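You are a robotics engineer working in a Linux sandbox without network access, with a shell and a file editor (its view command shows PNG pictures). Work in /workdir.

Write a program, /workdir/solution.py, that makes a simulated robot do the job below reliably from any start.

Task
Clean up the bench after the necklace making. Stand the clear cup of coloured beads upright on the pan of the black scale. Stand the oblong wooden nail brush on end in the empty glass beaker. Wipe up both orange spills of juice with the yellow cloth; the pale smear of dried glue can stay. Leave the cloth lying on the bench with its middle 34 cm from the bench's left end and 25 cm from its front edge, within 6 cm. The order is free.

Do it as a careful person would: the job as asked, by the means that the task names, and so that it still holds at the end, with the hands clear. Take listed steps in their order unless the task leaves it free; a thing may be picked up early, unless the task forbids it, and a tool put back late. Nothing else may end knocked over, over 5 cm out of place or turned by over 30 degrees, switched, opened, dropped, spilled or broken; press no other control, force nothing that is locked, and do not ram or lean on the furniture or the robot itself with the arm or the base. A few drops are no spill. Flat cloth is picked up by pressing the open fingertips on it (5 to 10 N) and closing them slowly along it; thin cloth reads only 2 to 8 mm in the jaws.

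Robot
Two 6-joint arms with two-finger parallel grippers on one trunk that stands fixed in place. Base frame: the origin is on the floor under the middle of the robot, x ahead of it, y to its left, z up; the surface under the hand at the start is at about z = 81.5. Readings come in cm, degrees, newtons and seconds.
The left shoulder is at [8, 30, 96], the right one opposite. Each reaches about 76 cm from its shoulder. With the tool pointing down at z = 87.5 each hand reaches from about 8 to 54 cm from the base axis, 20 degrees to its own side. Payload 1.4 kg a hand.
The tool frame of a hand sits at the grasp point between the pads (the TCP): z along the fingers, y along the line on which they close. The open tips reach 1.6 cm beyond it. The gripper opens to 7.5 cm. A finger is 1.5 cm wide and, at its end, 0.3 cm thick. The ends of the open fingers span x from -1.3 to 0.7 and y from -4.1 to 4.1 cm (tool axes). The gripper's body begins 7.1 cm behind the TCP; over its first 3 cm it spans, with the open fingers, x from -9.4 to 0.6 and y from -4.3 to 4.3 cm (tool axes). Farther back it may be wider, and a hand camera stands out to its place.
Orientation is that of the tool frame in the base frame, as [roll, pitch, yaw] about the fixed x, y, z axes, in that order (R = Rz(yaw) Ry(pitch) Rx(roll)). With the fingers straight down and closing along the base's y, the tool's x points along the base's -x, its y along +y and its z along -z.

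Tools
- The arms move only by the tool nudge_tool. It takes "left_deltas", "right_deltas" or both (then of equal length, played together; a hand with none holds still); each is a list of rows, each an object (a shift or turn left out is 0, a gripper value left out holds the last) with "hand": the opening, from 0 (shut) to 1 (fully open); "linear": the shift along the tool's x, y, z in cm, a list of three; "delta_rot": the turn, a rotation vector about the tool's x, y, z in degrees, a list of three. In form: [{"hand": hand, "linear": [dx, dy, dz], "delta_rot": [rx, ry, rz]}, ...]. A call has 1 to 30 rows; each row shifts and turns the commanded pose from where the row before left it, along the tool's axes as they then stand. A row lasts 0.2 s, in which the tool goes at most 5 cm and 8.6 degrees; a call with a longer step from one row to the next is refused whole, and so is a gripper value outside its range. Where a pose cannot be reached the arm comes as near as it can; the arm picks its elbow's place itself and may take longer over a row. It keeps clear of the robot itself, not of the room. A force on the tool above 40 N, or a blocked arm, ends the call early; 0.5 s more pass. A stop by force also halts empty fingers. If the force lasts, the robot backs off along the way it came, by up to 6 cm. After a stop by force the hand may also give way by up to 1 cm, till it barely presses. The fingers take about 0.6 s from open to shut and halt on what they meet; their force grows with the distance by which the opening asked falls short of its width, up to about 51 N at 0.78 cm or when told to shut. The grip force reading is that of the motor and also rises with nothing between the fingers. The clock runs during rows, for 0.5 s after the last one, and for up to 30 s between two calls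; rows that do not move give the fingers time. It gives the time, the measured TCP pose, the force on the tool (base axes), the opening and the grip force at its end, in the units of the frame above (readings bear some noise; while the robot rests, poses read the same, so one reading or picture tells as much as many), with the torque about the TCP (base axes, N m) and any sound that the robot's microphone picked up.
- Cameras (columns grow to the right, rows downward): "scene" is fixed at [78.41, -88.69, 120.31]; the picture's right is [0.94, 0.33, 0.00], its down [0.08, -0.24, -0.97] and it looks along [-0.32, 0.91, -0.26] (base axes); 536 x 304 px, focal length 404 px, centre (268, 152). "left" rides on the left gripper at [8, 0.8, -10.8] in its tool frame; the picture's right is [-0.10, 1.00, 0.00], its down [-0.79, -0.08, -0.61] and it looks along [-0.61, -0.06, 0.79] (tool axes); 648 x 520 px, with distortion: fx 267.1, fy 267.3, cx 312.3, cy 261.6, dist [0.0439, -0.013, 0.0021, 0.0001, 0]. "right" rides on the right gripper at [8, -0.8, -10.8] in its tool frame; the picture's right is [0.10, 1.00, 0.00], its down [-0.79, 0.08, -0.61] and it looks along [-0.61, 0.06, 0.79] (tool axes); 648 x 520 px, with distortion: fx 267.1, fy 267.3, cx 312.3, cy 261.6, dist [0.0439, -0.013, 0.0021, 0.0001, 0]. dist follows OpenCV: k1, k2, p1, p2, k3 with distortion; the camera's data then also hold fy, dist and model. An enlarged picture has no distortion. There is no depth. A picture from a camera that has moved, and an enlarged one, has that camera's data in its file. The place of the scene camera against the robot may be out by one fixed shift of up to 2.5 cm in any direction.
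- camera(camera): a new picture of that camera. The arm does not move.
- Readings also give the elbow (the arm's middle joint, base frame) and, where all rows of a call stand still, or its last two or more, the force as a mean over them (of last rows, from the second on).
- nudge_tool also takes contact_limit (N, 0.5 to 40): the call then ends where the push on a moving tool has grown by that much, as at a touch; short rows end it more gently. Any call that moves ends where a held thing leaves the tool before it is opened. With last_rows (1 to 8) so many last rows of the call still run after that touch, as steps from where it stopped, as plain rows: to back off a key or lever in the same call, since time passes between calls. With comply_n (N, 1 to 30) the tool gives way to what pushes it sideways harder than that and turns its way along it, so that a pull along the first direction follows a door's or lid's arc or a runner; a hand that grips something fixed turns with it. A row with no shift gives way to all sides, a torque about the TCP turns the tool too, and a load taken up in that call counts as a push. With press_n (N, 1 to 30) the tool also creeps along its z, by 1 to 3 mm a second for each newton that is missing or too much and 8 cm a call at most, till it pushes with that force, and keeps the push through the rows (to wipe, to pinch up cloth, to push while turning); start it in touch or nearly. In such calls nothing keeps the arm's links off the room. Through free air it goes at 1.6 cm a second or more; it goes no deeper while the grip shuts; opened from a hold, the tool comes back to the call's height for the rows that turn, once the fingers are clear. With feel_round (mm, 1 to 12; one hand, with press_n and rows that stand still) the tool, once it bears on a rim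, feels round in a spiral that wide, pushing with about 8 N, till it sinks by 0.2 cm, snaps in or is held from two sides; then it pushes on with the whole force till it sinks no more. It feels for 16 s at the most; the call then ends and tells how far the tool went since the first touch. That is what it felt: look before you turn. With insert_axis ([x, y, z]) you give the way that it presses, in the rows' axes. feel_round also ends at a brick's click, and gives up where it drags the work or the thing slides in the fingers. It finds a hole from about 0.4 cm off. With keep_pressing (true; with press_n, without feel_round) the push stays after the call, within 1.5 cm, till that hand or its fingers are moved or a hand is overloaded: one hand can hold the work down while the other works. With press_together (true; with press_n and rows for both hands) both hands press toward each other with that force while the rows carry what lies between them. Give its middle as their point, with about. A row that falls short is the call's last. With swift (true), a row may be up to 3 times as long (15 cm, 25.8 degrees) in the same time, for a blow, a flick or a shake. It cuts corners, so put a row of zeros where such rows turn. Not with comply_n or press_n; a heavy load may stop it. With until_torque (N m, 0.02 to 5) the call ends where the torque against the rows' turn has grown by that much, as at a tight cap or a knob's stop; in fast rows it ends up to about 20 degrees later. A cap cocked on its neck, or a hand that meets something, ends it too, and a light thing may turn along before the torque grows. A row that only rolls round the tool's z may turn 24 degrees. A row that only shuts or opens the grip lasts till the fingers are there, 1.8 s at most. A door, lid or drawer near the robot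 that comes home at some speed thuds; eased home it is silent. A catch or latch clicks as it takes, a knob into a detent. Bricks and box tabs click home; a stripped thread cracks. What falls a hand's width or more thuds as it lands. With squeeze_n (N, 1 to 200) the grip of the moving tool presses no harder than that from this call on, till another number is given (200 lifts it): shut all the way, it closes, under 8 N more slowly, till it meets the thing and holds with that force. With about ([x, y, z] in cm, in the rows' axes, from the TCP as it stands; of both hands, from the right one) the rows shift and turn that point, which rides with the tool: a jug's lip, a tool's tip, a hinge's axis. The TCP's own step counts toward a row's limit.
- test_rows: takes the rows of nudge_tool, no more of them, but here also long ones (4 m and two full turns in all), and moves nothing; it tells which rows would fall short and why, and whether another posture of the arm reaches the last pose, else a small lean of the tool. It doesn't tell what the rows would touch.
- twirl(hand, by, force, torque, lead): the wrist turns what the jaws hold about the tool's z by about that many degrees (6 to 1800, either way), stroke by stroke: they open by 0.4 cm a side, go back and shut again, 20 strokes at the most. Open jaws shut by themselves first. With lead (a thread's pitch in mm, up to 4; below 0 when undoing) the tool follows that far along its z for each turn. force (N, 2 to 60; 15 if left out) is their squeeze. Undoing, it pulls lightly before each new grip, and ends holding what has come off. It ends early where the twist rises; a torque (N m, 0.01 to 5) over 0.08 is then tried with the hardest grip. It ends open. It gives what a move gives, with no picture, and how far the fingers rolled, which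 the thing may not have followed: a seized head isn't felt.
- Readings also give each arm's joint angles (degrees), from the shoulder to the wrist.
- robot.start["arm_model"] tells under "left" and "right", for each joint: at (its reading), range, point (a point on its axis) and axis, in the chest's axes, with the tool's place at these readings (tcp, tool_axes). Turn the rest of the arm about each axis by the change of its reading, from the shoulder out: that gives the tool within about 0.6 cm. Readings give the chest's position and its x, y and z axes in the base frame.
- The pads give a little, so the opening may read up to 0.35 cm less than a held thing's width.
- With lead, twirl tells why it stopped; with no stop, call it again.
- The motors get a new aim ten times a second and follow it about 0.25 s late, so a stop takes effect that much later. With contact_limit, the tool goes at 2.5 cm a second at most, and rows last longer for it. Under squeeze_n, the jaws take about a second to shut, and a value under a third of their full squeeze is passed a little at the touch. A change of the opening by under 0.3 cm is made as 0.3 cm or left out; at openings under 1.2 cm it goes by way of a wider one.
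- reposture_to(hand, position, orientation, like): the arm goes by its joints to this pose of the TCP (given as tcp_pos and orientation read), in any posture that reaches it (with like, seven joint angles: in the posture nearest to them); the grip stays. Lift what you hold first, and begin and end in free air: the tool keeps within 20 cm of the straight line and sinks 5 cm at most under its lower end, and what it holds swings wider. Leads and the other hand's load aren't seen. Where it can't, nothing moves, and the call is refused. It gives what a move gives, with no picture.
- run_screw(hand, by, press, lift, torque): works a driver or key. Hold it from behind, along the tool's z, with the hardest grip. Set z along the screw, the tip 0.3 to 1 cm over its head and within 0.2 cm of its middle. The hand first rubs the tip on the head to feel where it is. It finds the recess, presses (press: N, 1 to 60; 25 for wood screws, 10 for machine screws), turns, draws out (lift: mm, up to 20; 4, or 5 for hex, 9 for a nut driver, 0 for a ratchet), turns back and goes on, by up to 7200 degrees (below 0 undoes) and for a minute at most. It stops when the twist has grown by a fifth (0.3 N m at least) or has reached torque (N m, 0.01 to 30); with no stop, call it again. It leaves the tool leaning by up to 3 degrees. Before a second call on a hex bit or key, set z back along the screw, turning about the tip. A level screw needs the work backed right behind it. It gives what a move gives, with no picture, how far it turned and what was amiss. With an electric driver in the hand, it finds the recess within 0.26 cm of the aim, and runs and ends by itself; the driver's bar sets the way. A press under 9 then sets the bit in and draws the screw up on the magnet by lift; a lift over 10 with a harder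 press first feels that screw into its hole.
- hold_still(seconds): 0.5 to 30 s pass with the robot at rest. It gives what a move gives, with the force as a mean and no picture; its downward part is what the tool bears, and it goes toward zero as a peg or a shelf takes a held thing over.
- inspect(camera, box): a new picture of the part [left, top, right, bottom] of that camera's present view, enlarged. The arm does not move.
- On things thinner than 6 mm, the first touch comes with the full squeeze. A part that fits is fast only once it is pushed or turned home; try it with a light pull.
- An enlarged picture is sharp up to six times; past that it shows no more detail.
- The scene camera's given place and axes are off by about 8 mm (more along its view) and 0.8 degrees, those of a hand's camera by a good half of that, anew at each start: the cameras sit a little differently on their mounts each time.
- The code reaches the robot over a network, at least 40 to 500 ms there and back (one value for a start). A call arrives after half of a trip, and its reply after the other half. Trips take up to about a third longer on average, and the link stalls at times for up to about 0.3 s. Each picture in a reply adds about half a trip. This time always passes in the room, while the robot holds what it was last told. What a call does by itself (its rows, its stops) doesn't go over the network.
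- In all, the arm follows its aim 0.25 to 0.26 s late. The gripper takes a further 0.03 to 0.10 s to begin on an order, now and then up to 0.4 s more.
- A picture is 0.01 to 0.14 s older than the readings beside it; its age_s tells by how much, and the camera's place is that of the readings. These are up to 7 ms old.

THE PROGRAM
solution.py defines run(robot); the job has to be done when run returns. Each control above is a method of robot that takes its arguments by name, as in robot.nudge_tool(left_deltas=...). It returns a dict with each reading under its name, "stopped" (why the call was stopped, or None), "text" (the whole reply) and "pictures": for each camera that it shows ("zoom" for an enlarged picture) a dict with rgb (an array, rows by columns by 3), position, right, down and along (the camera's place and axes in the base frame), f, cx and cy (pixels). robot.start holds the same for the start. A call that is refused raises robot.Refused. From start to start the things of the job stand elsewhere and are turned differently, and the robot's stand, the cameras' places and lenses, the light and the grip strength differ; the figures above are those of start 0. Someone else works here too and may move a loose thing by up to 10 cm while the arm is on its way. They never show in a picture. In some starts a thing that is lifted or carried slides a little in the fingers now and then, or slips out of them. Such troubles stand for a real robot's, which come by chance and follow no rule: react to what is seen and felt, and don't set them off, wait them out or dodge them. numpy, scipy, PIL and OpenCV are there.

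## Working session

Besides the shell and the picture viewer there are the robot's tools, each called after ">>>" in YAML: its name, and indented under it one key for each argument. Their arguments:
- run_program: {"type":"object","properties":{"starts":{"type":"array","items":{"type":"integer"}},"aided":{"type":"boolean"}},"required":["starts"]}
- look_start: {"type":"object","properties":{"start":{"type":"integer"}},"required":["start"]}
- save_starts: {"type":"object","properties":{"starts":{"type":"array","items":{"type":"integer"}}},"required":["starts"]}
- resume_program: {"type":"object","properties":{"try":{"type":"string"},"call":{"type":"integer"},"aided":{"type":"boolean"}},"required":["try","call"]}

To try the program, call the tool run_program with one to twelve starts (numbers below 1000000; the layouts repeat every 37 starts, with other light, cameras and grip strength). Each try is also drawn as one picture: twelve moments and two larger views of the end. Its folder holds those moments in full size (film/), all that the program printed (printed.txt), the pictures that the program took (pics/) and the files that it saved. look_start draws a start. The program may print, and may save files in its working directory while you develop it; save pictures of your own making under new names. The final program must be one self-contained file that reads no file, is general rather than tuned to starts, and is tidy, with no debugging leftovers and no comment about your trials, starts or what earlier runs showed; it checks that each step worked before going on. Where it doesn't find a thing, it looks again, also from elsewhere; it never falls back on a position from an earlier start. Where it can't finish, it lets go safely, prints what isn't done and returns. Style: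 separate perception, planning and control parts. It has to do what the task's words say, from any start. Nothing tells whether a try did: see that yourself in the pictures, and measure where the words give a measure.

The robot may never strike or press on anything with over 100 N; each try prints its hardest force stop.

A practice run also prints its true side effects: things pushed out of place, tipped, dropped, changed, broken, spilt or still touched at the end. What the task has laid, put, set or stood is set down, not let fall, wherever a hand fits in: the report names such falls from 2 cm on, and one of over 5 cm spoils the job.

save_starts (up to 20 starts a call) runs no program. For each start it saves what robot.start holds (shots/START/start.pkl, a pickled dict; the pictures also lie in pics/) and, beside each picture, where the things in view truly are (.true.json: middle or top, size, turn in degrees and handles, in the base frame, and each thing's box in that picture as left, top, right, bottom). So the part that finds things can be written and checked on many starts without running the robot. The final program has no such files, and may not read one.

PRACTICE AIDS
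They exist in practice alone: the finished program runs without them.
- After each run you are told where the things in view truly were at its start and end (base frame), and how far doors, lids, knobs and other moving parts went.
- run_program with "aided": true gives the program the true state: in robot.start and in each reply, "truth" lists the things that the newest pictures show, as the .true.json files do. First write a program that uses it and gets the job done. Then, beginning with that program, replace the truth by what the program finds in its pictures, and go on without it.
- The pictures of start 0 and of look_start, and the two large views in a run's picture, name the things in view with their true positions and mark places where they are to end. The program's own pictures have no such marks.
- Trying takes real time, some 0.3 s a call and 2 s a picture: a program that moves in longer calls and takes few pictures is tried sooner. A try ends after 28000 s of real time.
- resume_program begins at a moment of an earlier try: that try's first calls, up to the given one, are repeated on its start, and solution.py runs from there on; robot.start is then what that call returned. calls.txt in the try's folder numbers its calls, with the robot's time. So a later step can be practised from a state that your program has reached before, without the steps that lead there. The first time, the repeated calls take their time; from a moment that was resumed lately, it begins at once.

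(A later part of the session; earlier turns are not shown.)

View /workdir/view/g.png

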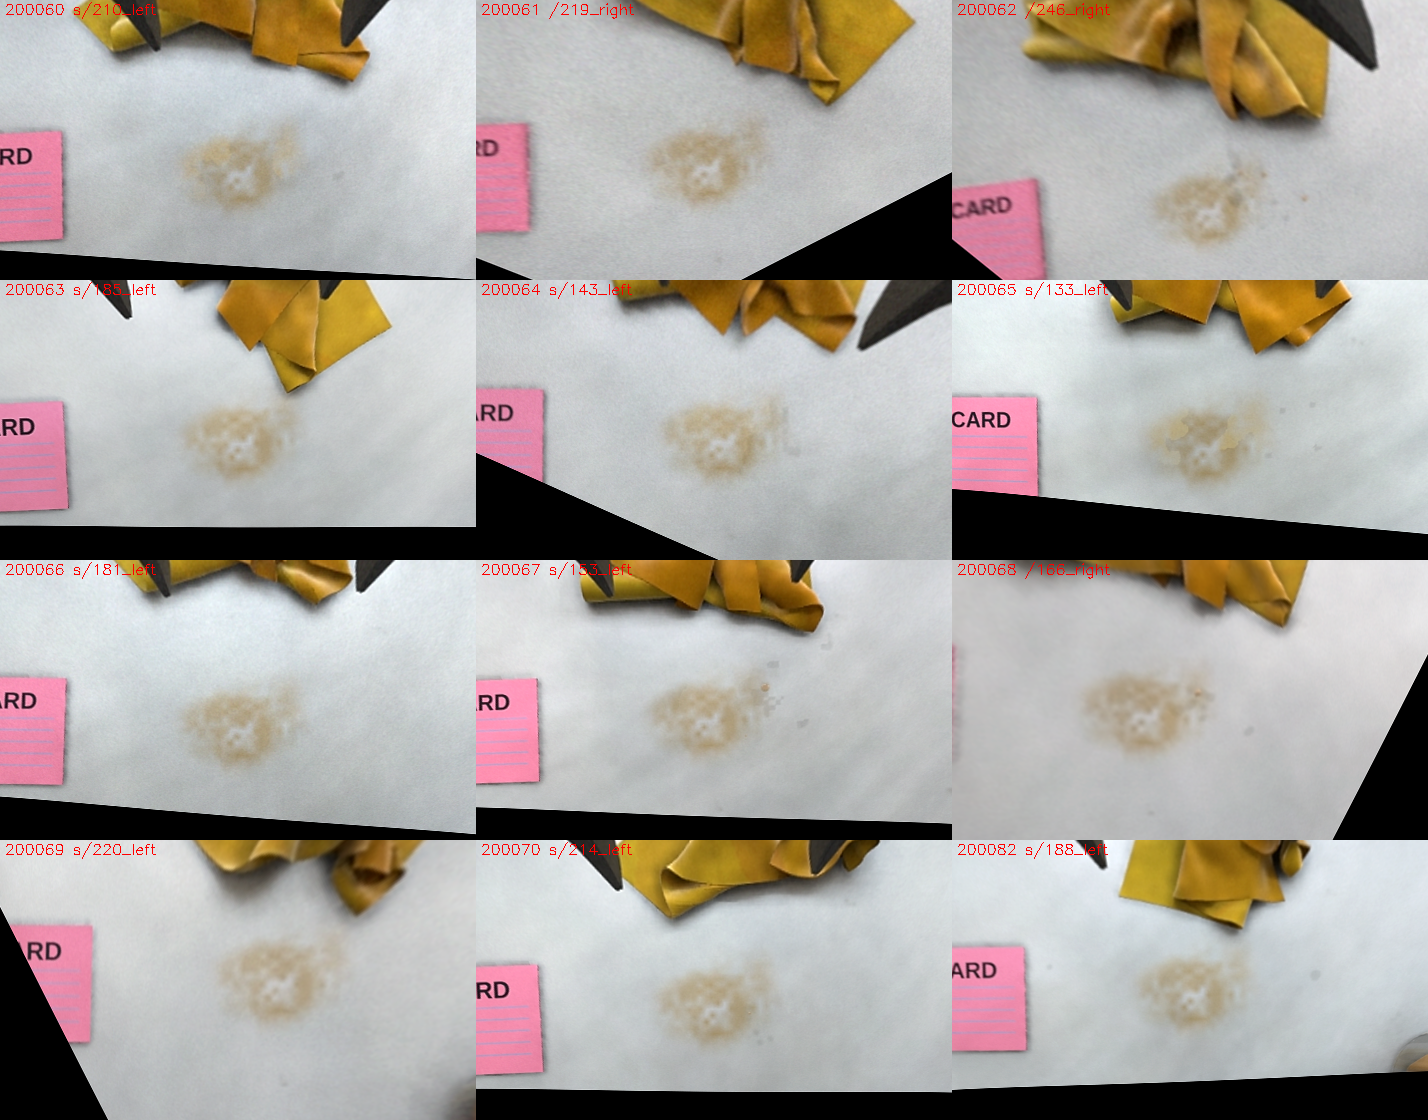

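View /workdir/view/b.png

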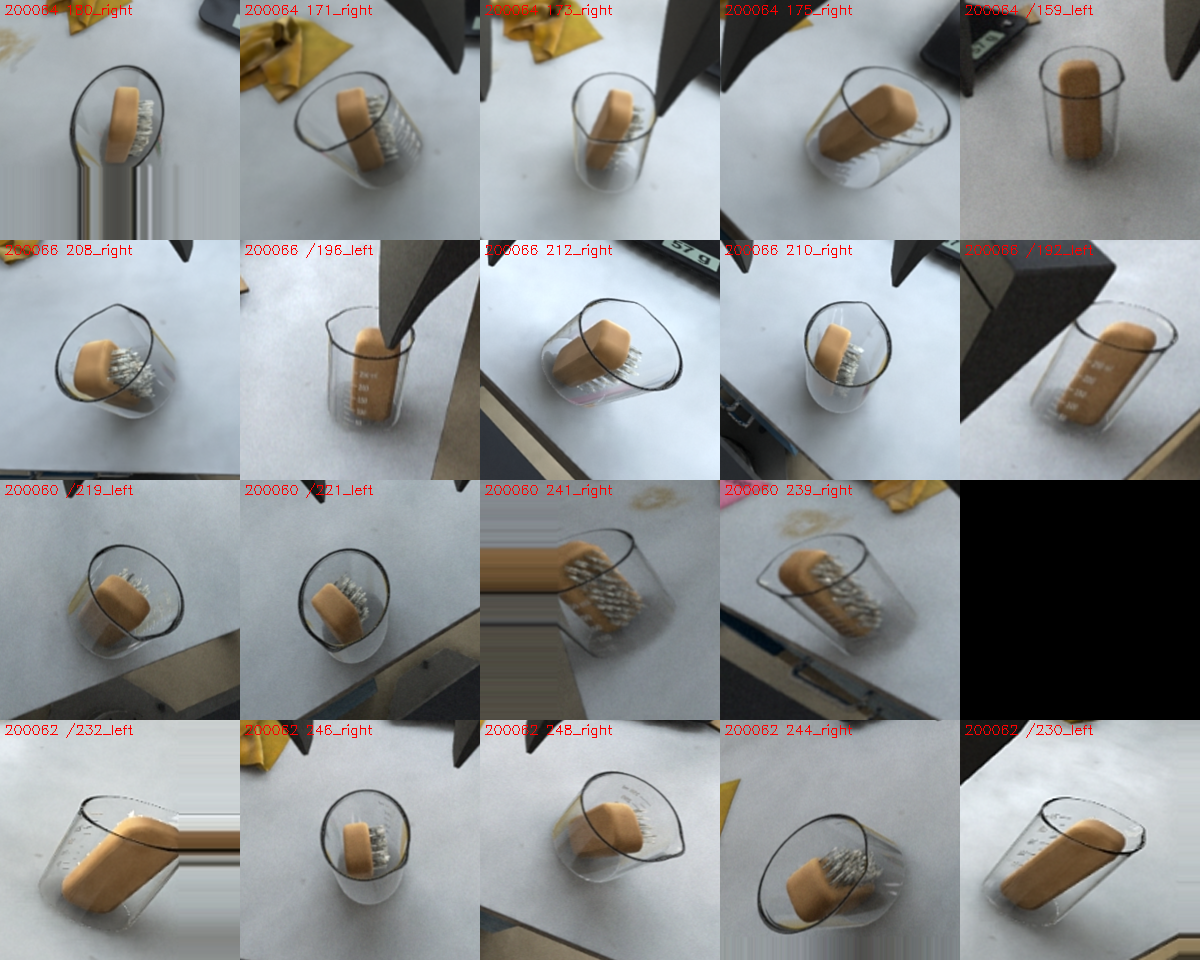

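View /workdir/runs/070_start200060/film.png

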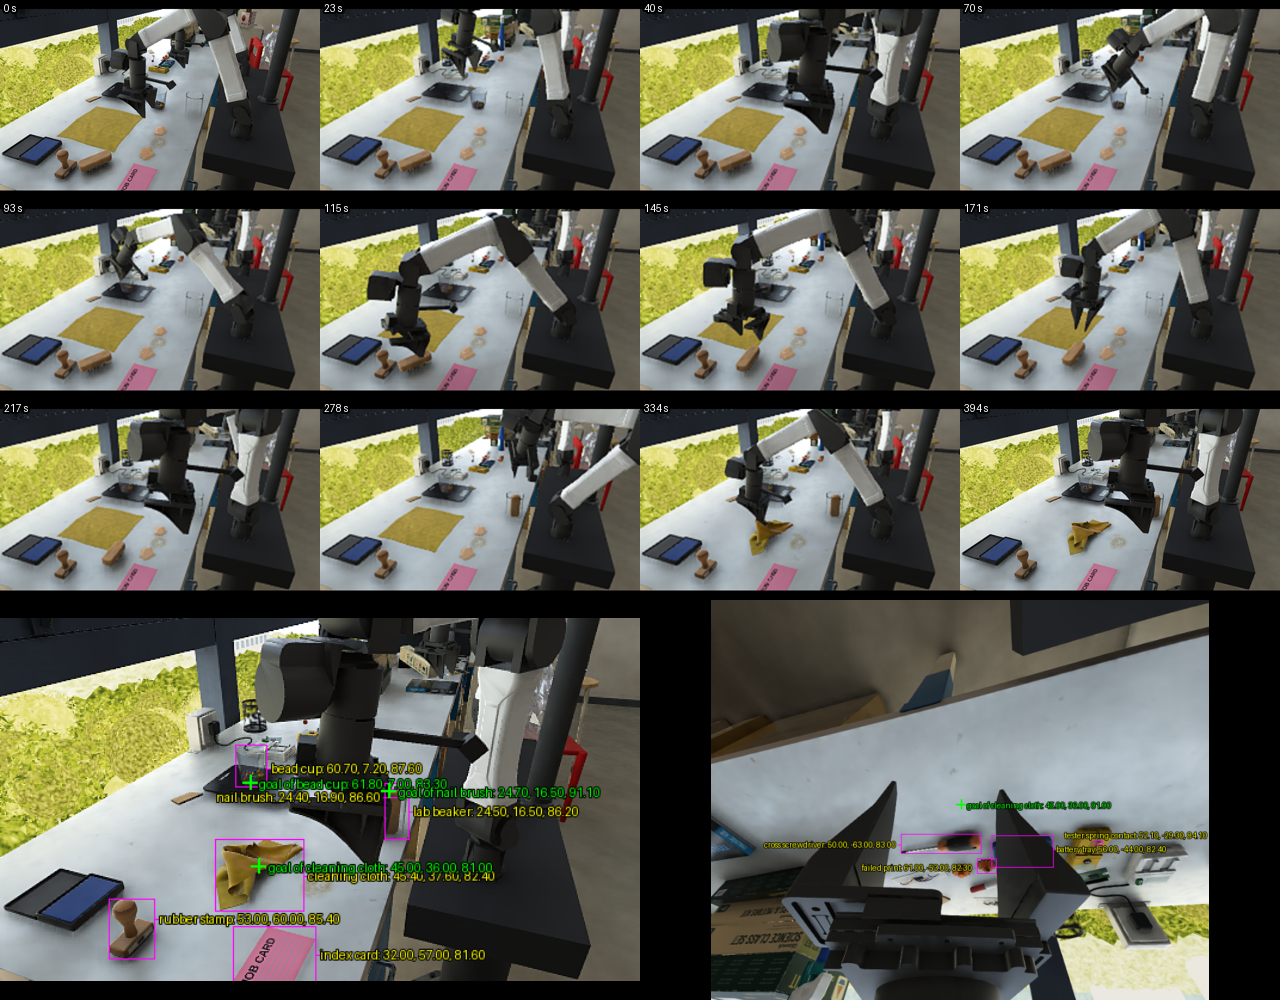

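View /workdir/runs/070_start200062/film.png

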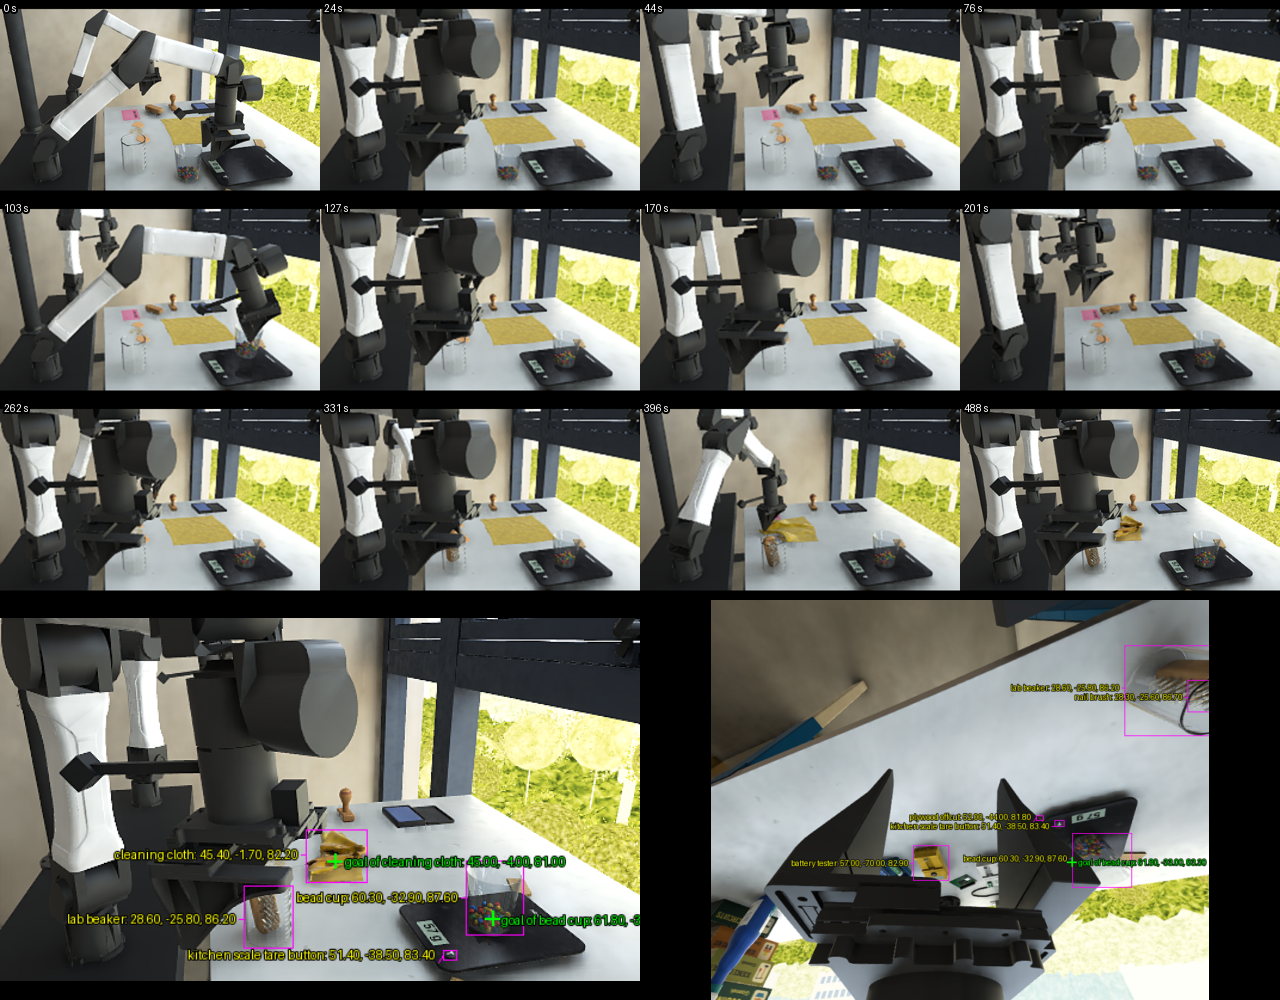

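```bash
cd /workdir; cmp solution.py runs/070_start200082/solution.py && cmp solution.py runs/069_start200048/solution.py && echo "delivered file = tested file"; grep -nE "print\(|pickle|imwrite|truth|[^._a-z]open\(" solution.py; grep -l "Not done" runs/069_*/printed.txt runs/070_*/printed.txt
```

```text
delivered file = tested file
1733:    def open(self, width, steps=1):
1819:            print(f"Planning anew: {news}.")
1821:            print(f"Looking again: {trouble}.")
2233:        print(f"Not done: {name}.")
```

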